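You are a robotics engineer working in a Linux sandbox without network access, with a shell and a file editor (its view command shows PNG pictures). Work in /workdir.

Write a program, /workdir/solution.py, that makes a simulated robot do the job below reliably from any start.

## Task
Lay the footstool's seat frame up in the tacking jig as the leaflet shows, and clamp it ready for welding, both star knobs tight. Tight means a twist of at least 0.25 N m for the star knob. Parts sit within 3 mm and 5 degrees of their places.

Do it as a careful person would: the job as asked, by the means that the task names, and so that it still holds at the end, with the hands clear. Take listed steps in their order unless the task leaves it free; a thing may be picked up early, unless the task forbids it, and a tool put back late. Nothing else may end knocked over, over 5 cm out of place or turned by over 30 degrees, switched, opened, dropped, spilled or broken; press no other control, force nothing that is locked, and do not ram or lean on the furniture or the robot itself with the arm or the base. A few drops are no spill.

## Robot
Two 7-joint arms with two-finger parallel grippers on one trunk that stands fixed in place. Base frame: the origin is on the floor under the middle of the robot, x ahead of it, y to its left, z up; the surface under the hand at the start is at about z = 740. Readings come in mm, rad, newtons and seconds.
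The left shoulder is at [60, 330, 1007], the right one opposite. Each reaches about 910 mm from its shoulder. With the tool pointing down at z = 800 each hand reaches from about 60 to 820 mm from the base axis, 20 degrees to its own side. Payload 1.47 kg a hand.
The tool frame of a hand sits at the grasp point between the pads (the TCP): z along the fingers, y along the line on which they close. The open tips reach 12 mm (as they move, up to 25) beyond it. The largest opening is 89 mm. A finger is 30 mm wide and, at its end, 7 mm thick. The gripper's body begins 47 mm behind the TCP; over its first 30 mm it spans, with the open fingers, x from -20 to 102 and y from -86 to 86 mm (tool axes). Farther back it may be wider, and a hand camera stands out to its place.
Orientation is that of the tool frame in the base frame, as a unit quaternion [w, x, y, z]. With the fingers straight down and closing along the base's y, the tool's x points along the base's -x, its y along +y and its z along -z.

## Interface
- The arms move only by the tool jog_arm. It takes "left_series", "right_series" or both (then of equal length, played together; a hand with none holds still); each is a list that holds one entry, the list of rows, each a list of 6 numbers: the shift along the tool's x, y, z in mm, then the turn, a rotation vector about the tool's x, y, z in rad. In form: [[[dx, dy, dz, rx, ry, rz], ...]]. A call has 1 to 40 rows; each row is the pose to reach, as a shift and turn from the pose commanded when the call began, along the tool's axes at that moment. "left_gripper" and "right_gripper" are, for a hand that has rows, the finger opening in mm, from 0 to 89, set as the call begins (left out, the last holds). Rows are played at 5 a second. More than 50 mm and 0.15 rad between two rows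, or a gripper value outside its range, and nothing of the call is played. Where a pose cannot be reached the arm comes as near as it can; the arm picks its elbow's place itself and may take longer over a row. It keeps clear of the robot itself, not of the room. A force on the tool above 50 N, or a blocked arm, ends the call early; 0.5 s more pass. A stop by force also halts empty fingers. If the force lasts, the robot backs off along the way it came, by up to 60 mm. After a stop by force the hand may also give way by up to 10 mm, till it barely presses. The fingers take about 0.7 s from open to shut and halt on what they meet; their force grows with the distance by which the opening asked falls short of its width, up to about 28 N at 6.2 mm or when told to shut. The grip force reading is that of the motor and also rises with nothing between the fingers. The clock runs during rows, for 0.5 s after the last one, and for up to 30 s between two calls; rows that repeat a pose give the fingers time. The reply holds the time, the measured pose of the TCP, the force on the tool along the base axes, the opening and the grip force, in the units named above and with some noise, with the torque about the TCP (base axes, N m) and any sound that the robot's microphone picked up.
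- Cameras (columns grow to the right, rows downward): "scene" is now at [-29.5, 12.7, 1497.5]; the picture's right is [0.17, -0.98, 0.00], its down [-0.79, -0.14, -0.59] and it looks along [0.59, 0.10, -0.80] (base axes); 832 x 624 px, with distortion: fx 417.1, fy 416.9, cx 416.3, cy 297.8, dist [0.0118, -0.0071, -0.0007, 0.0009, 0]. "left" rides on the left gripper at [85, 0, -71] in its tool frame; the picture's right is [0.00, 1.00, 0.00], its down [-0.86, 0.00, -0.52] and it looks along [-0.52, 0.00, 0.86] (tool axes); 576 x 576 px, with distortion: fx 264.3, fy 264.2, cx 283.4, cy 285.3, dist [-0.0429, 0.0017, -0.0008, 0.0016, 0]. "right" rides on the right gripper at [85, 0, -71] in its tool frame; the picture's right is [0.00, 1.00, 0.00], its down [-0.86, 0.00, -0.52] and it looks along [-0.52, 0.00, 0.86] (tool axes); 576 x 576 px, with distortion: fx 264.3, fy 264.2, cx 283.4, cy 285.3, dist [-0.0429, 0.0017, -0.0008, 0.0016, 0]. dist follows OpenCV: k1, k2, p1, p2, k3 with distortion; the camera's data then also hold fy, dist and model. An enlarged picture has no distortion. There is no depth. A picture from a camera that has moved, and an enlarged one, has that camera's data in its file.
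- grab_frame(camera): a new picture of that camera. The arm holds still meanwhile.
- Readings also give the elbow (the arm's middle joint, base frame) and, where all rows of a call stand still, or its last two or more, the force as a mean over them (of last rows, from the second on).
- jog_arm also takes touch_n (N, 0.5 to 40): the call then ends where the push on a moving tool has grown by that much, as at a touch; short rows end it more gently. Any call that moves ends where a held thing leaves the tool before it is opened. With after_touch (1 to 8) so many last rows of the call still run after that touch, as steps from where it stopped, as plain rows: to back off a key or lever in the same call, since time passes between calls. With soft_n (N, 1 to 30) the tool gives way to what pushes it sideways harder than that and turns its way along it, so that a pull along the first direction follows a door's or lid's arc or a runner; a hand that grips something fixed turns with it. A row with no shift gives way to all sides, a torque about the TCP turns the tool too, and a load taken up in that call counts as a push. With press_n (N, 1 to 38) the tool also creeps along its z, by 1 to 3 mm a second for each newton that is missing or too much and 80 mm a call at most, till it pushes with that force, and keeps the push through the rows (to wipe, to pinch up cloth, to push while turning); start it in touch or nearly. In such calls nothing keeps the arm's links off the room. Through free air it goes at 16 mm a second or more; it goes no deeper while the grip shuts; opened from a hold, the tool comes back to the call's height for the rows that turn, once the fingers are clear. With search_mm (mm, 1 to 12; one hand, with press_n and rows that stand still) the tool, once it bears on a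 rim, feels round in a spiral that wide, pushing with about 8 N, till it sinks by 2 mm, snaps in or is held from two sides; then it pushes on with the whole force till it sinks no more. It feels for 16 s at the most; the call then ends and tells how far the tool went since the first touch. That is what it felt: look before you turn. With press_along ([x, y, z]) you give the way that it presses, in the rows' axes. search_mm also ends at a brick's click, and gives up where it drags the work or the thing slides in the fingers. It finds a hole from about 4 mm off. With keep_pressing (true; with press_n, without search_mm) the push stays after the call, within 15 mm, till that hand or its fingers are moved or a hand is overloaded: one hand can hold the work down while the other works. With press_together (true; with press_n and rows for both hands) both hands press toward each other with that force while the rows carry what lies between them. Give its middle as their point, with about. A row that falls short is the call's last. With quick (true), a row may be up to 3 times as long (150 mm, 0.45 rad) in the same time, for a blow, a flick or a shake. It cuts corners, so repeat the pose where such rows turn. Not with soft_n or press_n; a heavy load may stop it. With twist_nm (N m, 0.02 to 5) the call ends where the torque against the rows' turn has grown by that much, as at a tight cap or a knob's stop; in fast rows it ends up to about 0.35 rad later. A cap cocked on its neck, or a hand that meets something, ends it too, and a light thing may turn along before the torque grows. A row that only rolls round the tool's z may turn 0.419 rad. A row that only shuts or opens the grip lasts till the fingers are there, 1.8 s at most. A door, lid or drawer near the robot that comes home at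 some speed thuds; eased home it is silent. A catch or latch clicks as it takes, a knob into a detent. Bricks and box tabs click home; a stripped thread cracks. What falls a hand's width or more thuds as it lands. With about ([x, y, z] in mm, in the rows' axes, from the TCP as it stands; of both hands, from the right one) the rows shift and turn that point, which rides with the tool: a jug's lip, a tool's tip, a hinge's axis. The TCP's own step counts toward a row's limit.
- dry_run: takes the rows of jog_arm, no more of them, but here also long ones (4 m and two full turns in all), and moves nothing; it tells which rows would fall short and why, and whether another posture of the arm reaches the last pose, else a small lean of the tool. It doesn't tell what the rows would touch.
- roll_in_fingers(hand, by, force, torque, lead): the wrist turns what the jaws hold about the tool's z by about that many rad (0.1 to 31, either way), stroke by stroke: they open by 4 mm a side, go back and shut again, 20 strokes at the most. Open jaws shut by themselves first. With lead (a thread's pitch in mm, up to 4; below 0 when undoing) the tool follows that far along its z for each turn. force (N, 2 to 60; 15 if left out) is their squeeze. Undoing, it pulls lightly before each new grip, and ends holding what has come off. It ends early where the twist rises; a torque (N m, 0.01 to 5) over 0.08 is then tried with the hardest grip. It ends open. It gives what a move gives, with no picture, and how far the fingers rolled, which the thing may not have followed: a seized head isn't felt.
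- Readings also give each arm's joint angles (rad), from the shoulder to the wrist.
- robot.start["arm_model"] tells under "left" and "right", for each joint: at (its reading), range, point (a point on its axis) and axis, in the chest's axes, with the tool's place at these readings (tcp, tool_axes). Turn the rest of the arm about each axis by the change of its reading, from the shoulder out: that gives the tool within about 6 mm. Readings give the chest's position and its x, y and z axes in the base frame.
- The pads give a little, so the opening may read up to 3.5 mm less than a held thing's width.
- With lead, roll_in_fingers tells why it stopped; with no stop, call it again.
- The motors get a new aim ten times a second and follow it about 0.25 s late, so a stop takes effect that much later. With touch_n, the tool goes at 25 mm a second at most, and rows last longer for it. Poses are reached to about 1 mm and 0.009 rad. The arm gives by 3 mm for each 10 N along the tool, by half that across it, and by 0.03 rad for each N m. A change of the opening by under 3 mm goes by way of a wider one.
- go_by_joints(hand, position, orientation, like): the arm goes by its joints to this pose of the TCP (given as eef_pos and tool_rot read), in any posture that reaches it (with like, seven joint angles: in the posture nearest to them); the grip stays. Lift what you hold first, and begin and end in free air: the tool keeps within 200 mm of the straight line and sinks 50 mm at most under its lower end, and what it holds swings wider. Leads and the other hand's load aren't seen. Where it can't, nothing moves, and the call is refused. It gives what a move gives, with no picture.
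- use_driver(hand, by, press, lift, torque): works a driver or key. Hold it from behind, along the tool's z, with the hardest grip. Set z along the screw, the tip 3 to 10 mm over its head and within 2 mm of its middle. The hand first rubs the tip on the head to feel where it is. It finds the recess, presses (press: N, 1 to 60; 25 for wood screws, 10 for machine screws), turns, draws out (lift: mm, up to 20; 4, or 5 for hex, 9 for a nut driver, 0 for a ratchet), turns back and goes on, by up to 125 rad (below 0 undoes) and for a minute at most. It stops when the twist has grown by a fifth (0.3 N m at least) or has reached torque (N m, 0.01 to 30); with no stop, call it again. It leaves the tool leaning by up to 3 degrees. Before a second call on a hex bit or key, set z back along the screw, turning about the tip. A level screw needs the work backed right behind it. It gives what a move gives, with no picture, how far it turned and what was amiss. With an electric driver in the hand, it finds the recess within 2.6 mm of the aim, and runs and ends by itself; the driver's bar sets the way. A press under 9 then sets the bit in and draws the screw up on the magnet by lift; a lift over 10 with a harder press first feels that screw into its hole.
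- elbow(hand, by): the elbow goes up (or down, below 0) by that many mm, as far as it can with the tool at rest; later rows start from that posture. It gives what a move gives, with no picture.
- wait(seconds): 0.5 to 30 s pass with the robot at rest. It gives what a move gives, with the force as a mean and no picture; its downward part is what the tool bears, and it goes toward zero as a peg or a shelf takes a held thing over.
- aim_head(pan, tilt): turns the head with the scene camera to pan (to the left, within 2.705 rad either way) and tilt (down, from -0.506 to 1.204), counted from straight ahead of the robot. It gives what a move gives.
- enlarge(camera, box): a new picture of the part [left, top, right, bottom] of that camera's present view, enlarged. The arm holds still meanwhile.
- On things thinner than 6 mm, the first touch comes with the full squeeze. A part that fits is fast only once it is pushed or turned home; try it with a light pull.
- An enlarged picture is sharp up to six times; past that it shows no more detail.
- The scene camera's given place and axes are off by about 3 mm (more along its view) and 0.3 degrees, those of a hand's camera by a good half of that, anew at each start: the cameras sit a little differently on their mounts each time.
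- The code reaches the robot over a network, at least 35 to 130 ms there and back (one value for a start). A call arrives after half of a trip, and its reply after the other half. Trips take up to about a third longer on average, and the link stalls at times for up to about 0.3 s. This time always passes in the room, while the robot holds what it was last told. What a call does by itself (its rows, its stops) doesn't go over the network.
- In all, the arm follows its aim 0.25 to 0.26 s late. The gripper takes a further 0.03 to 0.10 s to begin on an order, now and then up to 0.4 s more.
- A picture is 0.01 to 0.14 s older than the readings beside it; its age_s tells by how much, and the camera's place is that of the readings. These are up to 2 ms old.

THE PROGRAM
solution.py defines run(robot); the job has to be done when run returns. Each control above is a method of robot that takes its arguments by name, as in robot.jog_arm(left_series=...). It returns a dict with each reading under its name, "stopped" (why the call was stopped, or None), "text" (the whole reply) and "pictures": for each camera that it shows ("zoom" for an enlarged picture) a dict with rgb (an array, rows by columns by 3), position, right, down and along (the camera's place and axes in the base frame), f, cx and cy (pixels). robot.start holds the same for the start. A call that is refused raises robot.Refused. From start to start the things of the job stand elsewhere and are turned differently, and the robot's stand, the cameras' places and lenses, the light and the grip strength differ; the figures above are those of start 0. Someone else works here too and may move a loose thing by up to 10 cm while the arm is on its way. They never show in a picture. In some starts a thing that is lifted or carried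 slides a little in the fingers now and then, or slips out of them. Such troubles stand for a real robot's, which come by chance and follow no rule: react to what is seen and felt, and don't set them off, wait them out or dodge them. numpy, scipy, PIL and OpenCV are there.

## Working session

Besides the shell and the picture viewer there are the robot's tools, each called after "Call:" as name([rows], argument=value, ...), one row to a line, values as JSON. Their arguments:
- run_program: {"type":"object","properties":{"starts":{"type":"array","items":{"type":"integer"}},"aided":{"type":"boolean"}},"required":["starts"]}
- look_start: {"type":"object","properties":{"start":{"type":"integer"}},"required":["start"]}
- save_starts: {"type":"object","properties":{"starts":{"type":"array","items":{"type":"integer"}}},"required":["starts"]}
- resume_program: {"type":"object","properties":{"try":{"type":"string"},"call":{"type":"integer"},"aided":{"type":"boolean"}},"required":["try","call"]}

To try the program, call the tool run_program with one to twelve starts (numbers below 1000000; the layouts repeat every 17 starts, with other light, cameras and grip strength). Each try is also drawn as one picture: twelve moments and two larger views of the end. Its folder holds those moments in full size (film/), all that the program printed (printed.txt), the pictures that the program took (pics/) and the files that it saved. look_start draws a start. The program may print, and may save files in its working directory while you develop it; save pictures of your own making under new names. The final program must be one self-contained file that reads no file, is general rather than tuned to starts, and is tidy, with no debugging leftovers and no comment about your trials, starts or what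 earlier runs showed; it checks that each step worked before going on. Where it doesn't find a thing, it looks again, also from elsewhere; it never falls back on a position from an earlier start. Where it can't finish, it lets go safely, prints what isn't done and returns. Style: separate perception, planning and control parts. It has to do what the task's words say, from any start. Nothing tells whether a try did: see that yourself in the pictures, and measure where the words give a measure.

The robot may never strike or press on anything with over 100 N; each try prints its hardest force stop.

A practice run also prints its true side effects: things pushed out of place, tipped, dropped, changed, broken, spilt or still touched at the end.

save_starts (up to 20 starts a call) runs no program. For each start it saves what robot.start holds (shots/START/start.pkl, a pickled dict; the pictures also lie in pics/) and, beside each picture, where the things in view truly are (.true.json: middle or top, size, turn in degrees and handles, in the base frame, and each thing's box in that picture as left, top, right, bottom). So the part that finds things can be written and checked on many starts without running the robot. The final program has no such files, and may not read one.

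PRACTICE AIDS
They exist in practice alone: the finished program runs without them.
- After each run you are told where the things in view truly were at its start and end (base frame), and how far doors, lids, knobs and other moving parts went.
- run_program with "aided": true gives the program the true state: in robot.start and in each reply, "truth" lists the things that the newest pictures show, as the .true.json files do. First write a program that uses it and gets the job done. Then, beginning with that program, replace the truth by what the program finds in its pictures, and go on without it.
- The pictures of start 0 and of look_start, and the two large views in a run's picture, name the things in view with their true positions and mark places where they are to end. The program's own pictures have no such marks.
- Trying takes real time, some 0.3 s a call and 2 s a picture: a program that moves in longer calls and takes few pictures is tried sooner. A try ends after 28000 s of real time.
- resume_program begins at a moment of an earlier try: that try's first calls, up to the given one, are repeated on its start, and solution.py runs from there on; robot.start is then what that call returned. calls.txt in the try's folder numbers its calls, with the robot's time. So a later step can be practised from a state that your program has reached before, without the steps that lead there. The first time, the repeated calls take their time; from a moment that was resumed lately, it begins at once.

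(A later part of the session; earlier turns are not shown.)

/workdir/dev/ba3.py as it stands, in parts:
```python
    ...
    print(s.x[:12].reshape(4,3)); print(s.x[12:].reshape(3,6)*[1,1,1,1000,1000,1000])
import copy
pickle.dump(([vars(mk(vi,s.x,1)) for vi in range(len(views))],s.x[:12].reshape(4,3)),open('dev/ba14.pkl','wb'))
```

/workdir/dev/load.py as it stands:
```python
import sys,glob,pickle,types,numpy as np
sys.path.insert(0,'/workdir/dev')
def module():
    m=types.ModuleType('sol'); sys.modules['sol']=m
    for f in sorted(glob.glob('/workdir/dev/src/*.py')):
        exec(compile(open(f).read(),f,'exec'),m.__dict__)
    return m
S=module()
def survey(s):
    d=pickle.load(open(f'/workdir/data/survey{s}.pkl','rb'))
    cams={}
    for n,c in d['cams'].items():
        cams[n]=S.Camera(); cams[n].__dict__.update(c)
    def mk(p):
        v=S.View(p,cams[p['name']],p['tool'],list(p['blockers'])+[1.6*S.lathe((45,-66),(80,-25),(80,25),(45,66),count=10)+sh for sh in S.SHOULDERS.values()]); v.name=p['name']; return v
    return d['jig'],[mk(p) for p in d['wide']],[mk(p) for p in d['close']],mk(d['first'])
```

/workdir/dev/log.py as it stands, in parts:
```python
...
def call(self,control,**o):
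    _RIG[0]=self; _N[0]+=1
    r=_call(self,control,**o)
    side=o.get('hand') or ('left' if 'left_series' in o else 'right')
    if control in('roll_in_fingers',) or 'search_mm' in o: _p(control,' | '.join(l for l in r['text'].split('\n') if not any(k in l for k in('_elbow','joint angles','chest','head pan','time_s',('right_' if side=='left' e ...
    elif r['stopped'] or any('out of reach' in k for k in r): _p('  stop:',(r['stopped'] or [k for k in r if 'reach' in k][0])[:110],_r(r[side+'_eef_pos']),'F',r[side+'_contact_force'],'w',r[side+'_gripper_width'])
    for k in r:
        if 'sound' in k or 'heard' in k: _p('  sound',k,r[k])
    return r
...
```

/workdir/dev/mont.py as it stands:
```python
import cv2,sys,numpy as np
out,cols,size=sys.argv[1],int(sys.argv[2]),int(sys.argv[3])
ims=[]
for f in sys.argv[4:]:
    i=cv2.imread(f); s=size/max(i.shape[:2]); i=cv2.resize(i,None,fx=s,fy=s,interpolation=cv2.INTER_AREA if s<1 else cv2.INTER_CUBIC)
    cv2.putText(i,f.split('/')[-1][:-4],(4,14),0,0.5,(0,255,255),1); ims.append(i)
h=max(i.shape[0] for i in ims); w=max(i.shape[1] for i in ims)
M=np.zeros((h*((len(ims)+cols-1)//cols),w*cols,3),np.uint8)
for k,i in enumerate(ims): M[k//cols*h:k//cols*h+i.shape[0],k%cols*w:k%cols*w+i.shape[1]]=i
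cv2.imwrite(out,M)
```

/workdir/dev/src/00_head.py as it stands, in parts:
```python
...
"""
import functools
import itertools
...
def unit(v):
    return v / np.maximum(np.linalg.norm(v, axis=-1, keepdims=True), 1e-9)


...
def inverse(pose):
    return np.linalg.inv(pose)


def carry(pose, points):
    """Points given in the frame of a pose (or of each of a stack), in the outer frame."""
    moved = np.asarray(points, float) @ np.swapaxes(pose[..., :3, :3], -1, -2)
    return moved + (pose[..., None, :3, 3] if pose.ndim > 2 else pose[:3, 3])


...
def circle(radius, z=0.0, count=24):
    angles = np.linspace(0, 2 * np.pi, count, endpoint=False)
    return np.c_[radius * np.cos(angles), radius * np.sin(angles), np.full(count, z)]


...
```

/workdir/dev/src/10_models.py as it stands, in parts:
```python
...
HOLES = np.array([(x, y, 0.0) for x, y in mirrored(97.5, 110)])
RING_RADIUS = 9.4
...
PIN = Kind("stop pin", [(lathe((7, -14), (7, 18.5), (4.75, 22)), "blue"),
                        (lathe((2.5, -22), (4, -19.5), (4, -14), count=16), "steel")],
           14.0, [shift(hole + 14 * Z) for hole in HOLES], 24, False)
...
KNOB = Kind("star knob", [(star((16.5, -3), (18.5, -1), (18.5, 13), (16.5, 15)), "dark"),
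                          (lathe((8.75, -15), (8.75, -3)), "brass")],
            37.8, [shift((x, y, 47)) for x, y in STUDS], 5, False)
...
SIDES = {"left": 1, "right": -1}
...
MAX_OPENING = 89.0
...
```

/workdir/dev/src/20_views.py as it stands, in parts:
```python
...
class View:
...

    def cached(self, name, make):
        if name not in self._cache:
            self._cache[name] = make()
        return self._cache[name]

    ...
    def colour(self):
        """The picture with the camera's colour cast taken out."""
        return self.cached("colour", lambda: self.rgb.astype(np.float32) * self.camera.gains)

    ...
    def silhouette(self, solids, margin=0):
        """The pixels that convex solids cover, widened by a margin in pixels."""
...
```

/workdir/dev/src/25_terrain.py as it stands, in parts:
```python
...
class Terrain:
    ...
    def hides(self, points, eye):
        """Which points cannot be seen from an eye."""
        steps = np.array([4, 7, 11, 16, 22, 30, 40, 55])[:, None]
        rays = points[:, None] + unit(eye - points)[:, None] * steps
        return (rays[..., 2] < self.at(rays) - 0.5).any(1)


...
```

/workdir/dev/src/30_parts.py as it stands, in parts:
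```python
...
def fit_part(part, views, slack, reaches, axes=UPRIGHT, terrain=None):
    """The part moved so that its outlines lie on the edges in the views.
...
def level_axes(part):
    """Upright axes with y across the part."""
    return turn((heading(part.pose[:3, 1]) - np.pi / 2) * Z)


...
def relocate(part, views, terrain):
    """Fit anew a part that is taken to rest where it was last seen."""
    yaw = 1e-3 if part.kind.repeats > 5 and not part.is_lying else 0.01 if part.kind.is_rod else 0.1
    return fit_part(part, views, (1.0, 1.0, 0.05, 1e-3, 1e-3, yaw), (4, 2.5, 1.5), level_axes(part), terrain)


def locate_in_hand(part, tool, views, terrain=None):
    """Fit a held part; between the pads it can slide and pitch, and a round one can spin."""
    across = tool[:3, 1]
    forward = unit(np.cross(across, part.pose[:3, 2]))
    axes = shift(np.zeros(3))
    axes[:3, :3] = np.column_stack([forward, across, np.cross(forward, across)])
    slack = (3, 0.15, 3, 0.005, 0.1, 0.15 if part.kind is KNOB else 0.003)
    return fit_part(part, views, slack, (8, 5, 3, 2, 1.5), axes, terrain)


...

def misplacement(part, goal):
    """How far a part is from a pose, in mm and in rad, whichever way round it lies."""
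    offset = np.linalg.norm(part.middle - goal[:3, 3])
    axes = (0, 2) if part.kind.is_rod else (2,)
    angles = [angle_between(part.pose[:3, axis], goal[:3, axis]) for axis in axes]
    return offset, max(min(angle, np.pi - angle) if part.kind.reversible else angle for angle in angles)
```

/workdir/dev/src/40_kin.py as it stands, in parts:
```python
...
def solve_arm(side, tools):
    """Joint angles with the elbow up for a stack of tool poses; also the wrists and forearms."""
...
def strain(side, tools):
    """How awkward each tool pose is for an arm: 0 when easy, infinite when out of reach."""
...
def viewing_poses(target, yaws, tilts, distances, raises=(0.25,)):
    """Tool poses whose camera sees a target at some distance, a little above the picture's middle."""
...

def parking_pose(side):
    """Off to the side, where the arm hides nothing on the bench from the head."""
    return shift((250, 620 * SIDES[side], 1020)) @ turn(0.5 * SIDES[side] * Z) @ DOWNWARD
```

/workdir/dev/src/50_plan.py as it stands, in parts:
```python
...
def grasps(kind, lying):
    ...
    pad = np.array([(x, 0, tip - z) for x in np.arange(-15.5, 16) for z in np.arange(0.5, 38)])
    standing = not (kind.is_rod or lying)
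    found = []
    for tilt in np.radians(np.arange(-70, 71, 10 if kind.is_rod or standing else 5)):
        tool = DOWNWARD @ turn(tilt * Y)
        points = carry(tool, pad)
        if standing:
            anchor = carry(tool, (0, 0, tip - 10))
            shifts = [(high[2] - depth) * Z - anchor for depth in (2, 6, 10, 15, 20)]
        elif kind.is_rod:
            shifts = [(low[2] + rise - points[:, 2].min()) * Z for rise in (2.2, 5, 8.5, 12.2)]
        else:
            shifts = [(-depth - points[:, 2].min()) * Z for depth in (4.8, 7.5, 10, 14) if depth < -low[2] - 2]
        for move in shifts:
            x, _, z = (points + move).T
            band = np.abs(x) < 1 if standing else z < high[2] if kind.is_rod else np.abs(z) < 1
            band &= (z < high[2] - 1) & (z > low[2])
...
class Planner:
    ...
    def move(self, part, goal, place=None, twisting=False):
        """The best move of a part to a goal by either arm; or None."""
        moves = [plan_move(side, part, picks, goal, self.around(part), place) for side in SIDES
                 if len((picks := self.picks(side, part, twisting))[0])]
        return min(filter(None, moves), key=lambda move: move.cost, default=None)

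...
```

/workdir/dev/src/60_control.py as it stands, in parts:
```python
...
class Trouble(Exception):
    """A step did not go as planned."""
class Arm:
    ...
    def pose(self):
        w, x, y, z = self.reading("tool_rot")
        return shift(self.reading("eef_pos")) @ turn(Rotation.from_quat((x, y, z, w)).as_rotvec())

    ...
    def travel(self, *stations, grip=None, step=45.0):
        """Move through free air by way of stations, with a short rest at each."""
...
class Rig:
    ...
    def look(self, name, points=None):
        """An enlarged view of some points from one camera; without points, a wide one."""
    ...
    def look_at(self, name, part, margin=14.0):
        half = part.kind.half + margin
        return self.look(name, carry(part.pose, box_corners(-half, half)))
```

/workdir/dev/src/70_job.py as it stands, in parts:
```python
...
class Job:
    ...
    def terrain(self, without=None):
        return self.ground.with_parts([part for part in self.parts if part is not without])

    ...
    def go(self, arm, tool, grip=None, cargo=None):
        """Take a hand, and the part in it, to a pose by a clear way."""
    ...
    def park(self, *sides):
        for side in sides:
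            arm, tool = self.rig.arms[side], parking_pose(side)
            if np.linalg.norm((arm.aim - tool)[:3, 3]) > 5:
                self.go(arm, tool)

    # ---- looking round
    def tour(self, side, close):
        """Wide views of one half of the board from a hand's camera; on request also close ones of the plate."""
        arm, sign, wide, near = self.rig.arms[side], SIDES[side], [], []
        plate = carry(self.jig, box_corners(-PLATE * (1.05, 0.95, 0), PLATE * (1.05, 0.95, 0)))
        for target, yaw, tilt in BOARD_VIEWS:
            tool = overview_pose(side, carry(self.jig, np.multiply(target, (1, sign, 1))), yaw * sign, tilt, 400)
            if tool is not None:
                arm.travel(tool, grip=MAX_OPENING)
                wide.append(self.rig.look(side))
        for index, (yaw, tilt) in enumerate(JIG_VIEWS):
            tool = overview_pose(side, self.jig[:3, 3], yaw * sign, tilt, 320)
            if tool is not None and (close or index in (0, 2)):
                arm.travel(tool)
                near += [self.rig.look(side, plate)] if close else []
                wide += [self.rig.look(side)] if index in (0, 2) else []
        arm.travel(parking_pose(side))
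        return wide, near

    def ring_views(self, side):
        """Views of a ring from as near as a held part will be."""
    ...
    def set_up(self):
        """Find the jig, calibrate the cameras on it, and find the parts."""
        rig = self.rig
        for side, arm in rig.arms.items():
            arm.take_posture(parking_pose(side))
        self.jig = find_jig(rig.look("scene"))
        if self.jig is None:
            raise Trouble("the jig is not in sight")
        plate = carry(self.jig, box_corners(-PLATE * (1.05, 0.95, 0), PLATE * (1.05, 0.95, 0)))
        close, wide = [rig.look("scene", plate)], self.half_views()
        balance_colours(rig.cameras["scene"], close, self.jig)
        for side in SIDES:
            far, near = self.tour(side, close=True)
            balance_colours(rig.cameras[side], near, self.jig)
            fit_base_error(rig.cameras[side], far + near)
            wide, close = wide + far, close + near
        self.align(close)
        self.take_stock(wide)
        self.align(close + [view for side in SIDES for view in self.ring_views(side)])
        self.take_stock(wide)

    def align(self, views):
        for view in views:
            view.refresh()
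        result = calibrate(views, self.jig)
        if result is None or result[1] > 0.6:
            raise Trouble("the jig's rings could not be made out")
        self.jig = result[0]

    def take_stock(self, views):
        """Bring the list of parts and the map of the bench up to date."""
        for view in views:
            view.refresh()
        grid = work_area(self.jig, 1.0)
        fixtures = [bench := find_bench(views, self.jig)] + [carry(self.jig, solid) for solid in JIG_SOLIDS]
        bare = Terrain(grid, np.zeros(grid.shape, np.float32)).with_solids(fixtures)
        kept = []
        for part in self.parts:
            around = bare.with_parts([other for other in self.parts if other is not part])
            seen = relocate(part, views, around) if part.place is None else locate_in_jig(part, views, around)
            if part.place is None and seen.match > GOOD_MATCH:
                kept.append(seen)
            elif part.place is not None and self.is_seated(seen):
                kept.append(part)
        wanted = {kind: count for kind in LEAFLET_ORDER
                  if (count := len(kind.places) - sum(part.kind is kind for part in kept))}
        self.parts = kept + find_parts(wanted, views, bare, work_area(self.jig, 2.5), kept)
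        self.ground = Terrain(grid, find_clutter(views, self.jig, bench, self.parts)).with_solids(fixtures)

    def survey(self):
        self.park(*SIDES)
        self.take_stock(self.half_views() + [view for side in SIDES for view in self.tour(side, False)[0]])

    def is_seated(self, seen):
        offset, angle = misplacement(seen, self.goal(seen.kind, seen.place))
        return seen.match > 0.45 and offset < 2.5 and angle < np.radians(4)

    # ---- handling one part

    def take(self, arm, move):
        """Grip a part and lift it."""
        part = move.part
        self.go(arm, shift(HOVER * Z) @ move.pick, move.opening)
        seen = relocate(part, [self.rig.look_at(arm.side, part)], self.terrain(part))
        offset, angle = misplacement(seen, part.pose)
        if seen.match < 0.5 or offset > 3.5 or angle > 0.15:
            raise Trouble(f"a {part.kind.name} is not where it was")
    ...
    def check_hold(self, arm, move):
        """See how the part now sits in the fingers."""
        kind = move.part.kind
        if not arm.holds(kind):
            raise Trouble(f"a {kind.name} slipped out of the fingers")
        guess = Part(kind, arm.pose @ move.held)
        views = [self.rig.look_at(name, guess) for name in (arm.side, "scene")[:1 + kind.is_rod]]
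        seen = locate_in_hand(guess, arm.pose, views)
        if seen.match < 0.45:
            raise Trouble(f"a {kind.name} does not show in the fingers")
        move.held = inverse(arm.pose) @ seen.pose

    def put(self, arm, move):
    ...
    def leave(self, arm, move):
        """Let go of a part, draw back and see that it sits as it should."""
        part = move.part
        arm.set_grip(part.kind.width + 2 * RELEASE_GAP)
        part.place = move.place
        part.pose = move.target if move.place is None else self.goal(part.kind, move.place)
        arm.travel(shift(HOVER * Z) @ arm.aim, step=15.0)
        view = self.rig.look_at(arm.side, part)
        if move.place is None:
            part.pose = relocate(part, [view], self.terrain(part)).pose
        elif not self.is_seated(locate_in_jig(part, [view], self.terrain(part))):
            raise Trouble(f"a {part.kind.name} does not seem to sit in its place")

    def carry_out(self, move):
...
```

View /workdir/dev/m.png

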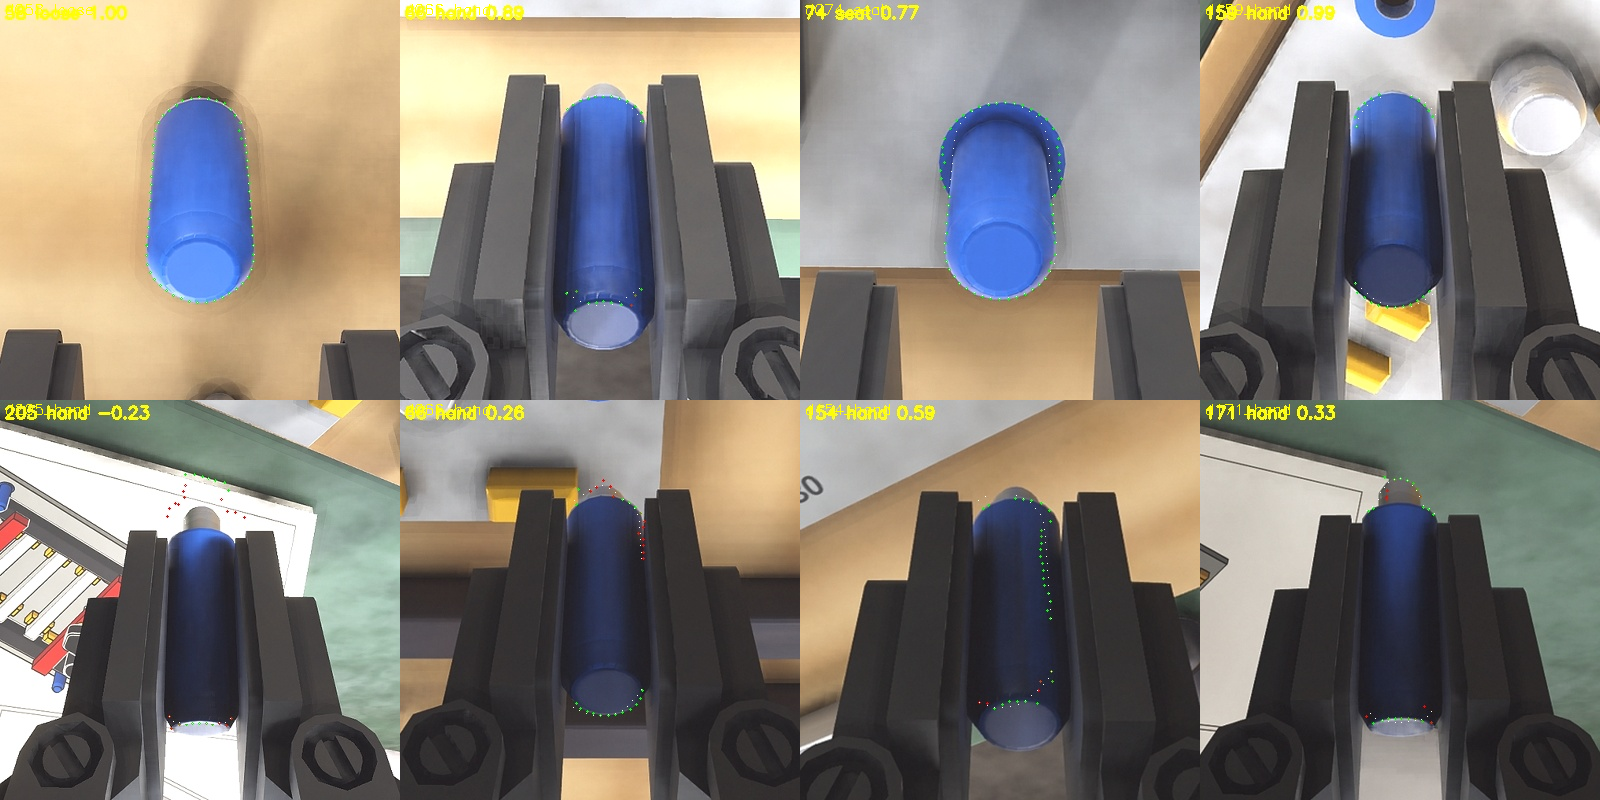

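```bash
cd /workdir/dev; cat > t19.py <<'EOF'
from load import *
for side,sg in S.SIDES.items():
  for j in ((440,-10),(600,0),(690,-110),(640,90),(540,90)):
    t=np.array((*j,800.))
    tool=S.viewing_poses(t*(1,0.5,1),[sg*1.9],[-0.8],[680],(0.15,))
    q=S.solve_arm(side,tool)
    print(side,j,tool[0,:3,3].round(),(tool[0]@S.HAND_CAMERA)[:3,3].round(),q[0].round(2),q[1].round(),S.strain(side,tool).round(2))
EOF
python3 t19.py
```

```text
left (440, -10) [ 271.  489. 1062.] [ 236.  593. 1051.] [[-1.16 -0.36  0.    2.22  0.53  1.88  0.74]] [[ 178.  603. 1274.]] [0.]
left (600, 0) [ 431.  494. 1062.] [ 396.  598. 1051.] [[-0.82 -0.05  0.    1.95  0.69  1.67  0.99]] [[ 323.  613. 1264.]] [0.]
left (690, -110) [ 521.  439. 1062.] [ 486.  543. 1051.] [[-0.59  0.05  0.    1.85  0.77  1.52  1.15]] [[ 405.  564. 1256.]] [0.]
left (640, 90) [ 471.  539. 1062.] [ 436.  643. 1051.] [[-0.83  0.15  0.    1.71  0.69  1.7   1.01]] [[ 362.  659. 1263.]] [0.]
left (540, 90) [ 371.  539. 1062.] [ 336.  643. 1051.] [[-1.   -0.05  0.    1.94  0.61  1.78  0.87]] [[ 270.  655. 1269.]] [0.]
right (440, -10) [ 271. -499. 1062.] [ 236. -603. 1051.] [[-1.17 -0.32  0.    2.19  0.52  1.88  0.73]] [[ 179. -613. 1275.]] [0.]
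right (600, 0) [ 431. -494. 1062.] [ 396. -598. 1051.] [[-0.82 -0.05  0.    1.95  0.69  1.67  0.99]] [[ 323. -613. 1264.]] [0.]
right (690, -110) [ 521. -549. 1062.] [ 486. -653. 1051.] [[-0.77  0.3   0.    1.53  0.71  1.69  1.08]] [[ 409. -671. 1260.]] [0.]
right (640, 90) [ 471. -449. 1062.] [ 436. -553. 1051.] [[-0.68 -0.06  0.    1.97  0.74  1.57  1.08]] [[ 358. -571. 1260.]] [0.]
right (540, 90) [ 371. -449. 1062.] [ 336. -553. 1051.] [[-0.86 -0.3   0.    2.2   0.67  1.69  0.96]] [[ 265. -568. 1265.]] [0.]
```

```bash
cd /workdir/dev; cat > ed.py <<'EOF'
def sub(path,*pairs):
    path='/workdir/dev/'+path; s=open(path).read()
    for a,b in zip(pairs[::2],pairs[1::2]):
        assert s.count(a)==1,(s.count(a),a)
        s=s.replace(a,b)
    open(path,'w').write(s)
def between(path,a,b,new):
    path='/workdir/dev/'+path; s=open(path).read()
    i=s.index(a); j=len(s) if b is None else s.index(b,i)
    open(path,'w').write(s[:i]+new+s[j:])
EOF
python3 - <<'EOF'
from ed import *
between('src/40_kin.py','def parking_pose',None,'''def parking_pose(side):
    """Off to the side, where the arm hides nothing from the head and its camera has the jig in view."""
    return viewing_poses(np.array([600.0, 0.0, 800.0]), [1.9 * SIDES[side]], [-0.8], [680], (0.15,))[0]
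''')
sub('src/25_terrain.py','[4, 7, 11, 16, 22, 30, 40, 55]','[4, 7, 11, 16, 22, 29, 37, 46, 56, 67, 79, 92]')
sub('src/20_views.py','''    def cached(self, name, make):''','''    def ignoring(self, solids):
        """The same view, with what lies behind or before some more solids left out."""
        view = copy.copy(self)
        view._cache = {**self._cache, "free": self.free * (1 - self.silhouette(solids, 2))}
        return view

    def cached(self, name, make):''')
sub('src/00_head.py','import functools','import copy\nimport functools')
between('src/30_parts.py','def locate_in_hand','def misplacement','''def locate_in_hand(part, tool, views, terrain):
    """Fit a held part; it may have slid or pitched between the pads, and a knob may have spun."""
    across = tool[:3, 1]
    forward = unit(np.cross(across, part.pose[:3, 2]))
    axes = np.column_stack([forward, across, np.cross(forward, across)])
    spun = 0.15 if part.kind is KNOB else 0.002
    firm = fit_part(part, views, (0.3, 0.1, 0.3, 0.002, 0.005, spun), (2, 1.5), axes, terrain)
    slid = fit_part(part, views, (3, 0.1, 3, 0.002, 0.1, spun), (8, 5, 3, 2, 1.5), axes, terrain)
    return slid if slid.match > firm.match + 0.1 else firm


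def locate_in_jig(part, views, terrain):
    """Fit a part that should sit in its place; it may be a little off or askew."""
    yaw = 1e-3 if part.kind.repeats > 5 else 0.3 if part.kind is KNOB else 0.03
    return fit_part(part, views, (1, 1, 1, 0.01, 0.01, yaw), (4, 2.5, 1.5), level_axes(part), terrain)


''')
sub('src/50_plan.py','''for depth in (2, 6, 10, 15, 20)]''','''for depth in (2, 6, 10, 14)]''')
sub('src/70_job.py','''        arm.travel(parking_pose(side))
        return wide, near''','''        arm.travel(parking_pose(side))
        near += [self.rig.look(side, plate)] if close else []
        return wide, near''',
'''                self.go(arm, tool)
''','''                self.go(arm, tool, MAX_OPENING)
''',
'''    # ---- handling one part
''','''    def watch(self, part, *cameras):
        """Close views of a part; for a pin, without the rings that share its colour."""
        return self.without_rings(part, [self.rig.look_at(name, part) for name in cameras])

    def without_rings(self, part, views):
        rings = [carry(self.jig, hole + circle(RING_RADIUS + 1.5)) for hole in HOLES]
        return [view.ignoring(rings) for view in views] if part.kind is PIN else views

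    # ---- handling one part
''',
'''else locate_in_jig(part, views, around)
''','''\\
                else locate_in_jig(part, self.without_rings(part, views), around)
''',
'''        views = [self.rig.look_at(name, guess) for name in (arm.side, "scene")[:1 + kind.is_rod]]
        seen = locate_in_hand(guess, arm.pose, views)
        if seen.match < 0.45:
            raise Trouble(f"a {kind.name} does not show in the fingers")
        move.held = inverse(arm.pose) @ seen.pose
''','''        views = self.watch(guess, *SIDES, *["scene"] * kind.is_rod)
        move.held = inverse(arm.pose) @ locate_in_hand(guess, arm.pose, views, self.terrain(move.part)).pose
''',
'''        view = self.rig.look_at(arm.side, part)
        if move.place is None:
            part.pose = relocate(part, [view], self.terrain(part)).pose
        elif not self.is_seated(locate_in_jig(part, [view], self.terrain(part))):
            raise Trouble(f"a {part.kind.name} does not seem to sit in its place")
''','''        views = self.watch(part, *SIDES)
        if move.place is None:
            part.pose = relocate(part, views, self.terrain(part)).pose
        elif not self.is_seated(locate_in_jig(part, views, self.terrain(part))):
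            print(f"a {part.kind.name} does not seem to sit in its place")
''',
'''        self.align(close + [view for side in SIDES for view in self.ring_views(side)])
        self.take_stock(wide)
''','''        self.align(close + [view for side in SIDES for view in self.ring_views(side)])
''')
sub('log.py',"""(r['stopped'] or [k for k in r if 'reach' in k][0])[:110]""","""(r['stopped'] or [k for k in r if 'reach' in k][0]).replace('the force on the tool changed by as much as was asked','touch').replace('the commanded pose','cmd')[:150]""")
EOF
bash build.sh dev/log.py; rm -rf ../runs/00*/pics ../runs/010*/pics
```

```text
(no output)
```

Call:
run_program(starts=[0,15])

```text
start 0: the program ran to its end; ended at 462 s after 228 calls; force stops 0; side effects: none; picture: runs/011_start0/film.png
truly, at the start (base frame, mm): blue stop pin middle [438.0, 390.0, 772.0], turned 119.0 degrees; blue stop pin middle [408.0, 352.0, 772.0], turned 75.0 degrees; blue stop pin middle [498.0, 394.0, 772.0], turned -63.0 degrees; blue stop pin middle [479.0, 528.0, 762.0], turned -130.0 degrees; long tube middle [555.0, 295.0, 760.0], turned 0.0 degrees; short tube middle [400.0, 450.0, 760.0], turned -89.0 degrees; red clamp bar middle [652.0, 426.0, 756.0], turned -175.0 degrees; long tube middle [555.0, -115.0, 760.0], turned 0.0 degrees; short tube middle [639.0, 348.0, 760.0], turned 0.0 degrees; red clamp bar middle [615.0, -225.0, 756.0], turned 0.0 degrees; thin tube middle [523.0, -359.0, 747.0], turned -176.0 degrees; thin tube middle [639.0, -168.0, 757.0], turned 0.0 degrees; thin tube middle [369.0, -66.0, 747.0], turned 89.0 degrees; round leg socket middle [754.0, -202.0, 761.0], turned 53.0 degrees; round leg socket middle [437.0, -197.0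, 771.0], turned 99.0 degrees; round leg socket middle [715.0, -362.0, 761.0], turned 40.0 degrees
truly, at the end (base frame, mm): blue stop pin middle [688.0, -20.0, 780.0], turned -46.0 degrees; blue stop pin middle [687.0, 200.0, 780.0], turned 31.0 degrees; blue stop pin middle [492.0, 199.0, 780.0], turned -137.0 degrees; blue stop pin middle [493.0, -21.0, 780.0], turned -56.0 degrees; long tube middle [555.0, 295.0, 760.0], turned 0.0 degrees; short tube middle [400.0, 450.0, 760.0], turned -89.0 degrees; red clamp bar middle [652.0, 426.0, 756.0], turned -175.0 degrees; long tube middle [555.0, -115.0, 760.0], turned 0.0 degrees; short tube middle [639.0, 348.0, 760.0], turned 0.0 degrees; red clamp bar middle [615.0, -225.0, 756.0], turned 0.0 degrees; thin tube middle [523.0, -359.0, 747.0], turned -176.0 degrees; thin tube middle [639.0, -168.0, 757.0], turned 0.0 degrees; thin tube middle [369.0, -66.0, 747.0], turned 89.0 degrees; round leg socket middle [754.0, -202.0, 761.0], turned 53.0 degrees; round leg socket middle [437.0, -197.0, 771.0], turned 99.0 degrees; round leg socket middle [715.0, -362.0, 761.0], turned 40.0 degrees
Looking again, as a long tube is not where it was.
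Looking again, as a long tube is not where it was.
Looking again, as a long tube is not where it was.
Stopped, as a long tube is not where it was. Not done: long tubes, short tubes, thin tubes, leg sockets, clamp bars, star knobs.

start 15: the program ran to its end; ended at 1177 s after 422 calls; force stops 0; side effects: none; picture: runs/011_start15/film.png
truly, at the start (base frame, mm): blue stop pin middle [326.0, 507.0, 762.0], turned -10.0 degrees; blue stop pin middle [602.0, 468.0, 772.0], turned 153.0 degrees; blue stop pin middle [380.0, 460.0, 772.0], turned 21.0 degrees; blue stop pin middle [437.0, 290.0, 772.0], turned 107.0 degrees; long tube middle [505.0, 245.0, 760.0], turned 0.0 degrees; short tube middle [316.0, 395.0, 750.0], turned -88.0 degrees; red clamp bar middle [565.0, 355.0, 756.0], turned 0.0 degrees; long tube middle [505.0, -165.0, 760.0], turned 0.0 degrees; short tube middle [545.0, 314.0, 760.0], turned 6.0 degrees; red clamp bar middle [565.0, -275.0, 756.0], turned 0.0 degrees; thin tube middle [366.0, -60.0, 757.0], turned 91.0 degrees; thin tube middle [655.0, -208.0, 757.0], turned 171.0 degrees; thin tube middle [361.0, 134.0, 757.0], turned 103.0 degrees; round leg socket middle [381.0, -371.0, 771.0], turned -106.0 degrees; round leg socket middle [317.0, -3.0, 761.0], turned -48.0 degrees; round leg socket middle [686.0, -317.0, 761.0], turned 164.0 degrees
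truly, at the end (base frame, mm): blue stop pin middle [638.0, -70.0, 780.0], turned -115.0 degrees; blue stop pin middle [442.0, -70.0, 780.0], turned 11.0 degrees; blue stop pin middle [638.0, 149.0, 780.0], turned 97.0 degrees; blue stop pin middle [442.0, 150.0, 780.0], turned 101.0 degrees; long tube middle [621.0, 40.0, 776.0], turned -90.0 degrees; short tube middle [540.0, 169.0, 776.0], turned -180.0 degrees; red clamp bar middle [541.0, 117.0, 792.0], turned 0.0 degrees; long tube middle [459.0, 39.0, 776.0], turned -90.0 degrees; short tube middle [540.0, -90.0, 776.0], turned 0.0 degrees; red clamp bar middle [540.0, -39.0, 792.0], turned -1.0 degrees; thin tube middle [540.0, -5.0, 773.0], turned 0.0 degrees; thin tube middle [538.0, 40.0, 773.0], turned 180.0 degrees; thin tube middle [541.0, 85.0, 773.0], turned 180.0 degrees; round leg socket middle [484.0, -67.0, 787.0], turned 104.0 degrees; round leg socket middle [598.0, 147.0, 787.0], turned -48.0 degrees; round leg socket middle [597.0, -67.0, 787.0], turned 119.0 degrees
a thin tube does not seem to sit in its place
The frame is laid up and clamped.
```

```bash
cd /workdir/runs; cut -c1-200 011_start15/log.txt | grep -v "grip \|roll_in" | sed 's/stopped in row/row/; s/ (left hand)//; s/ (right hand)//'; grep roll_in 011_start15/log.txt | cut -c1-700
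```

```text
[48 76] STOCK 19 placed 0 jig [540.01, 39.9, 765.73] real 109
[60 122] MOVE stop pin [602.0, 468.0, 772.0] > 0 left c0.2 lean 0/0 open 24.0
[62 130]   loose m1.00 d [0.1, 0.6, -0.0] deg [-0.0, 0.0, 0.0]
[69 143]   hand m0.65 d [-0.0, -0.1, 0.3] deg [0.0, -0.1, -0.0]
[73 151]   stop: row 12: touch; cmd now lies on the row's line, as far along as the tool got [443.5, -69.9, 803.5] F [0.8, -0.6, -0.8] w 14.1
[73 151]   feel True err [-0.3, -0.5, 1.7] F [0.8, -0.6, -0.8] T [-0.04, -0.02, 0.01]
[77 154]   seat m1.00 d [-0.3, -1.0, 0.1] deg [0.1, 0.0, 0.0]
[77 154] MOVE stop pin [437.0, 290.0, 772.0] > 1 left c0.2 lean 0/0 open 24.0
[79 159]   loose m0.94 d [0.3, -0.2, -0.0] deg [0.0, -0.0, 0.0]
[85 168]   hand m0.94 d [0.1, 0.0, 0.3] deg [0.0, 0.0, -0.0]
[88 175]   feel False err [0.2, 0.2, 1.6] F [-0.3, 0.6, 3.3] T [0.02, 0.01, 0.0]
[92 178]   seat m1.00 d [0.1, 0.1, 0.3] deg [-0.2, 0.2, -0.0]
[92 178] MOVE stop pin [380.0, 460.0, 772.0] > 3 left c0.2 lean 0/0 open 24.0
[94 184]   loose m1.00 d [0.2, 0.3, -0.0] deg [-0.0, 0.0, 0.0]
[100 194]   hand m0.77 d [-0.1, -0.1, 0.2] deg [-0.0, -0.0, -0.0]
[103 201]   feel False err [-0.2, -0.2, 1.4] F [-0.8, 0.3, 2.7] T [0.02, 0.04, 0.02]
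[107 204]   seat m1.00 d [-0.4, -0.5, -0.4] deg [-0.1, -0.4, -0.0]
[107 204] MOVE stop pin [326.0, 507.0, 762.0] > 2 left c0.5 lean 20/20 open 24.0
[109 211]   loose m0.93 d [0.6, 0.4, -0.0] deg [0.0, 0.0, -0.0]
[115 223]   hand m0.18 d [0.4, -0.0, 0.1] deg [0.0, 0.1, 0.0]
[119 231]   feel False err [0.0, -0.6, 1.5] F [-0.6, 0.4, 1.4] T [0.0, 0.0, 0.01]
[123 234]   seat m1.00 d [-0.5, -0.8, 0.4] deg [0.1, 0.1, -0.0]
[123 234] MOVE long tube [505.0, -165.0, 760.0] > 0 left c0.6 lean 0/0 open 30.0
[126 242]   loose m1.00 d [0.9, 0.3, -0.0] deg [-0.0, -0.0, -0.1]
[136 256]   hand m0.98 d [-0.4, -0.3, -0.3] deg [-0.0, -0.2, -0.2]
[140 266]   stop: row 29: touch; cmd now lies on the row's line, as far along as the tool got [460.2, 40.3, 803.8] F [-1.0, 0.4, -2.6] w 19.8
[140 266]   feel True err [-0.5, 0.2, 3.2] F [-1.0, 0.4, -2.6] T [-0.05, 0.06, 0.1]
[141 284] jog_arm left_eef_pos: [459.8, 40.1, 802.0] | left_tool_rot: [-0.003, -0.702, 0.712, -0.001] | left_contact_force: [-0.2, -1.5, 5.0] | left_mean force: [-0.82, -0.24, 5.23] | left_wrist_torqu
[145 287]   seat m0.56 d [-0.4, 0.5, -1.2] deg [0.5, -0.1, -0.1]
[145 287] MOVE long tube [505.0, 245.0, 760.0] > 1 left c0.6 lean 0/0 open 30.0
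[147 292]   loose m1.00 d [0.8, 0.7, -0.0] deg [-0.0, -0.0, 0.0]
[155 303]   hand m0.98 d [-0.3, -0.3, 0.6] deg [-0.1, 0.0, -0.1]
[159 314]   feel False err [-0.2, -0.1, 1.0] F [0.0, -1.1, -0.2] T [0.03, 0.02, 0.04]
[163 317]   seat m0.57 d [0.2, 0.9, -1.1] deg [0.0, 0.1, -0.1]
[163 317] MOVE short tube [545.0, 314.0, 760.0] > 0 left c0.2 lean 0/0 open 30.0
[165 322]   loose m0.90 d [-0.3, 0.5, -0.0] deg [0.0, -0.0, 0.0]
[174 335]   hand m0.83 d [0.3, -0.1, 0.5] deg [-0.0, 0.0, 0.0]
[178 344]   feel False err [0.1, 0.2, 0.9] F [1.4, -0.8, 0.1] T [0.02, 0.06, 0.02]
[182 347]   seat m0.61 d [-0.6, 0.5, -0.6] deg [-0.1, -0.2, -0.1]
[182 347] MOVE short tube [317.0, 395.0, 750.0] > 1 right c2.3 lean 20/20 open 25.0
[186 363]   loose m0.98 d [-0.3, 0.2, -0.0] deg [0.0, 0.0, -0.2]
[194 375]   hand m0.59 d [0.1, 0.2, -0.8] deg [0.0, -0.0, 0.1]
[199 385]   stop: row 20: touch; cmd now lies on the row's line, as far along as the tool got [536.5, 169.6, 799.4] F [-0.1, 1.0, 0.3] w 20.0
[199 385]   feel True err [-0.0, 0.9, 2.7] F [-0.1, 1.0, 0.3] T [-0.02, -0.01, 0.01]
[203 388]   seat m0.59 d [0.5, -0.4, 0.1] deg [-0.1, -0.0, 0.0]
[203 388] MOVE thin tube [655.0, -208.0, 756.0] > 1 right c0.3 lean 0/0 open 25.0
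[205 393]   loose m0.93 d [0.2, 0.8, 0.0] deg [-0.0, -0.0, -0.0]
[215 406]   hand m0.79 d [0.2, 0.0, -1.0] deg [-0.0, -0.0, -0.1]
[219 412]   stop: row 8: touch; cmd now lies on the row's line, as far along as the tool got [540.0, 39.4, 813.8] F [0.4, -1.0, 0.4] w 14.9
[219 412]   feel True err [0.9, -0.0, 20.7] F [0.4, -1.0, 0.4] T [0.02, -0.1, 0.01]
[220 431] jog_arm right_eef_pos: [537.7, 38.4, 794.5] | right_tool_rot: [-0.021, 1.0, -0.003, 0.0] | right_contact_force: [3.7, 6.8, 4.7] | right_mean force: [-0.12, 1.44, 6.56] | right_wrist_torque: 
[224 434]   seat m0.63 d [-1.8, -3.4, 0.6] deg [0.2, -0.0, 0.0]
[224 434] MOVE thin tube [362.0, 134.0, 757.0] > 2 right c1.8 lean 20/20 open 25.0
[226 440]   loose m0.93 d [-0.4, -0.1, 0.0] deg [-0.0, -0.0, -0.0]
[235 453]   hand m0.66 d [0.2, 0.0, 0.1] deg [0.0, -0.2, 0.0]
[240 463]   feel False err [1.0, -0.2, 1.7] F [0.1, 0.5, 3.0] T [0.06, -0.19, -0.01]
[244 466]   seat m0.88 d [1.4, -0.1, 0.3] deg [-0.5, 0.1, -0.2]
[244 466] MOVE thin tube [366.0, -60.0, 757.0] > 0 left c2.1 lean 20/20 open 25.0
[249 488]   loose m1.00 d [0.1, 0.1, 0.0] deg [-0.0, 0.0, -0.1]
[257 501]   hand m0.93 d [0.2, -0.1, 0.3] deg [-0.1, -0.1, -0.0]
[261 510]   feel False err [0.3, 0.6, 1.0] F [0.5, 0.2, -1.1] T [-0.04, 0.01, 0.01]
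[265 513]   seat m0.96 d [0.2, -0.4, 0.0] deg [0.7, 0.1, -0.4]
[265 513] MOVE leg socket [519.0, -321.0, 771.0] > 1 right c0.3 lean 0/0 open 35.0
[269 533]   loose m0.74 d [0.4, 0.2, -0.0] deg [0.0, -0.0, -0.0]
[277 545]   hand m0.83 d [-0.1, -0.2, 0.1] deg [0.0, -0.2, -0.0]
[281 552]   stop: row 7: touch; cmd now lies on the row's line, as far along as the tool got [483.0, 147.9, 833.1] F [0.6, 0.0, 0.1] w 24.5
[281 552]   feel True err [-0.1, 0.8, 21.4] F [0.6, 0.0, 0.1] T [0.03, 0.01, 0.01]
[282 559] jog_arm right_eef_pos: [481.2, 145.8, 814.0] | right_tool_rot: [-0.005, 1.0, -0.004, -0.003] | right_contact_force: [-0.5, -0.3, -0.6] | right_mean force: [-0.49, -0.51, 6.23] | right_wrist_
[286 562]   seat m0.67 d [0.4, -0.2, -0.1] deg [-0.4, 0.0, 0.0]
[286 562] MOVE leg socket [685.0, -317.0, 761.0] > 2 right c0.3 lean 0/0 open 35.0
[288 568]   loose m0.68 d [1.0, 0.1, -0.0] deg [0.0, -0.0, 0.0]
[294 577]   hand m1.00 d [0.2, -0.2, 0.2] deg [0.1, -0.2, 0.0]
[298 586]   feel False err [0.2, 0.7, 1.9] F [-0.4, 0.3, 3.2] T [-0.03, 0.08, 0.02]
[302 589]   seat m0.74 d [0.4, 0.5, -0.2] deg [-0.2, 0.3, 0.0]
[302 589] MOVE leg socket [317.0, -3.0, 761.0] > 3 left c0.3 lean 0/0 open 35.0
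[306 605]   loose m0.91 d [-0.0, -0.2, -0.0] deg [0.0, 0.0, -0.0]
[313 616]   hand m0.89 d [0.0, -0.1, 0.7] deg [0.0, -0.1, -0.0]
[317 625]   feel False err [0.5, -0.2, 1.0] F [-0.8, -0.6, 0.4] T [0.0, 0.05, -0.03]
[321 628]   seat m0.66 d [0.8, -0.4, -1.1] deg [1.3, -0.5, 0.0]
[321 628] MOVE leg socket [381.0, -371.0, 771.0] > 0 right c0.4 lean 0/0 open 35.0
[325 643]   loose m0.84 d [0.4, -0.4, -0.0] deg [0.0, -0.0, 0.0]
[333 659]   hand m0.87 d [-0.5, 0.1, 0.1] deg [-0.0, -0.2, 0.0]
[337 668]   stop: row 20: touch; cmd now lies on the row's line, as far along as the tool got [483.8, -66.8, 813.4] F [0.5, -0.6, -0.2] w 24.9
[337 668]   feel True err [0.8, -0.2, 1.4] F [0.5, -0.6, -0.2] T [0.02, 0.01, 0.0]
[341 671]   seat m0.56 d [1.1, -0.3, -0.1] deg [0.0, 0.2, -0.0]
[341 671] MOVE clamp bar [565.0, -275.0, 756.0] > 0 right c0.6 lean 0/0 open 30.0
[343 677]   loose m0.94 d [-0.1, 0.1, -0.0] deg [0.0, -0.0, -0.0]
[350 686]   hand m0.94 d [0.3, 0.5, -0.3] deg [0.1, 0.1, -0.1]
[353 694]   stop: row 18: touch; cmd now lies on the row's line, as far along as the tool got [539.2, -38.5, 821.1] F [0.4, 1.3, -3.7] w 19.8
[353 694]   feel True err [-0.1, 0.1, 10.7] F [0.4, 1.3, -3.7] T [0.06, -0.01, 0.02]
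[354 712] jog_arm right_eef_pos: [537.9, -38.7, 812.1] | right_tool_rot: [0.0, 1.0, -0.004, 0.013] | right_contact_force: [6.3, 1.2, 5.8] | right_mean force: [0.7, 0.72, 4.35] | right_wrist_torque: [-
[358 715]   seat m0.97 d [-0.4, -0.6, 0.5] deg [0.1, -0.0, -0.5]
[358 715] MOVE clamp bar [565.0, 355.0, 756.0] > 1 left c0.6 lean 0/0 open 30.0
[361 728]   loose m0.94 d [-0.1, 0.6, -0.0] deg [-0.0, -0.0, -0.1]
[369 738]   hand m1.00 d [-0.2, -0.3, 1.3] deg [-0.1, -0.1, -0.1]
[373 748]   stop: row 24: touch; cmd now lies on the row's line, as far along as the tool got [540.1, 117.4, 813.0] F [0.0, 1.5, -3.1] w 19.9
[373 748]   feel True err [0.7, 0.2, 0.5] F [0.0, 1.5, -3.1] T [0.01, -0.01, 0.02]
[377 751]   seat m1.00 d [0.6, 0.2, -1.0] deg [-0.5, 0.1, 0.0]
[377 751] MOVE star knob [651.0, -388.0, 765.0] > 0 right c0.4 lean 0/0 open 48.0
[381 767]   loose m0.95 d [0.2, 0.2, 0.0] deg [-0.0, 0.0, 0.1]
[388 780]   hand m0.70 d [-0.1, 0.1, 0.1] deg [0.0, -0.0, 0.2]
[394 789]   feel False err [0.2, 0.4, -0.2] F [0.5, -0.2, -0.6] T [0.01, 0.01, 0.01]
[401 965]   seat m0.62 d [0.1, 0.2, -0.1] deg [0.0, 0.1, -18.5]
[401 965] MOVE star knob [417.0, 341.0, 765.0] > 1 left c0.5 lean 0/0 open 48.0
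[404 978]   loose m0.98 d [-0.3, 0.6, 0.0] deg [-0.0, -0.0, -0.7]
[411 988]   hand m0.98 d [-0.1, -0.1, 0.4] deg [-0.0, 0.0, 1.2]
[414 994]   feel False err [-0.3, -0.5, -0.3] F [-0.5, -0.5, -0.5] T [-0.02, -0.02, 0.0]
[421 1171]   seat m0.79 d [0.3, 0.4, -0.5] deg [-0.1, 0.3, 19.0]
[422 1177] END real 1828
[395 853] roll_in_fingers right_eef_pos: [539.5, -38.1, 841.8] | right_tool_rot: [-0.003, -0.18, 0.984, 0.0] | right_contact_force: [0.1, -1.2, 0.9] | right_mean force: [0.1, 0.2, 0.19] | right_wrist_torque: [-0.01, 0.0, -0.01] | right_gripper_width: 57.5 | right_finger_force: 0.1 | fingers rolled: 17.279 | strokes: 7
[396 916] roll_in_fingers right_eef_pos: [539.9, -38.3, 839.7] | right_tool_rot: [0.0, -0.178, 0.984, 0.003] | right_contact_force: [0.2, -0.4, 0.4] | right_mean force: [-0.03, -0.11, 0.05] | right_wrist_torque: [0.0, 0.03, 0.01] | right_gripper_width: 57.5 | right_finger_force: 0.1 | fingers rolled: 15.708 | strokes: 6
[397 962] roll_in_fingers right_eef_pos: [539.9, -38.5, 838.5] | right_tool_rot: [-0.003, 0.95, 0.312, -0.007] | right_contact_force: [0.0, -0.2, 0.5] | right_mean force: [-0.2, -0.25, 0.03] | right_wrist_torque: [0.01, 0.0, 0.01] | right_gripper_width: 57.0 | right_finger_force: 0.0 | fingers rolled: 6.772 | strokes: 5 | stopped: the twist at the wrist rose to the torque asked for
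[415 1058] roll_in_fingers left_eef_pos: [539.9, 118.2, 841.3] | left_tool_rot: [0.005, -0.06, 0.998, -0.006] | left_contact_force: [0.0, 0.9, -0.1] | left_mean force: [0.01, 0.22, -0.12] | left_wrist_torque: [-0.01, 0.0, -0.04] | left_gripper_width: 56.9 | left_finger_force: 0.1 | fingers rolled: 19.373 | strokes: 7
[416 1121] roll_in_fingers left_eef_pos: [540.5, 118.1, 838.7] | left_tool_rot: [-0.002, -0.143, 0.99, -0.001] | left_contact_force: [0.3, 0.2, -0.5] | left_mean force: [-0.05, 0.17, -0.03] | left_wrist_torque: [0.02, 0.01, 0.03] | left_gripper_width: 56.9 | left_finger_force: 0.1 | fingers rolled: 15.533 | strokes: 6
[417 1168] roll_in_fingers left_eef_pos: [541.3, 118.0, 837.9] | left_tool_rot: [-0.004, 0.995, 0.097, 0.002] | left_contact_force: [-0.1, 0.2, 0.1] | left_mean force: [0.07, 0.22, -0.05] | left_wrist_torque: [0.02, -0.01, 0.04] | left_gripper_width: 56.9 | left_finger_force: 0.0 | fingers rolled: 7.208 | strokes: 5 | stopped: the twist at the wrist rose to the torque asked for
```

View /workdir/runs/011_start15/film.png

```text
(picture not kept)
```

```bash
cd /workdir/runs; grep -A2 "MOVE long" 011_start0/log.txt | cut -c1-200|head -8; ls 011_start0/d*loose* | tail -4;  python3 ../dev/mont.py ../dev/m.png 4 400 $(ls 011_start0/d*loose* | tail -2) 011_start15/d288* 011_start15/d269*; python3 - <<'EOF'
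import cv2,numpy as np
ims=[cv2.imread('/workdir/dev/m.png')]
for a in (['115_hand','145_seat'],['224_seat','341_seat'],['182_seat','401_seat']):
    r=np.hstack([cv2.imread(f'/workdir/runs/011_start15/d{x}.jpg') for x in a]); r=np.pad(r,((0,0),(0,1600-r.shape[1]),(0,0))); ims.append(r)
cv2.imwrite('/workdir/dev/m.png',np.vstack(ims))
EOF
```

```text
[133 240] MOVE long tube [555.0, 295.0, 760.0] > 1 left c0.6 lean 0/0 open 30.0
[135 247]   loose m0.49 d [0.4, 0.5, -0.0] deg [0.0, 0.0, -0.1]
[135 247] TROUBLE a long tube is not where it was
--
[164 310] MOVE long tube [555.0, 294.0, 760.0] > 1 left c0.6 lean 0/0 open 30.0
[166 318]   loose m0.31 d [0.4, 0.7, -0.0] deg [-0.0, 0.0, -0.1]
[166 318] TROUBLE a long tube is not where it was
--
011_start0/d135_loose.jpg
011_start0/d166_loose.jpg
011_start0/d197_loose.jpg
011_start0/d228_loose.jpg
```

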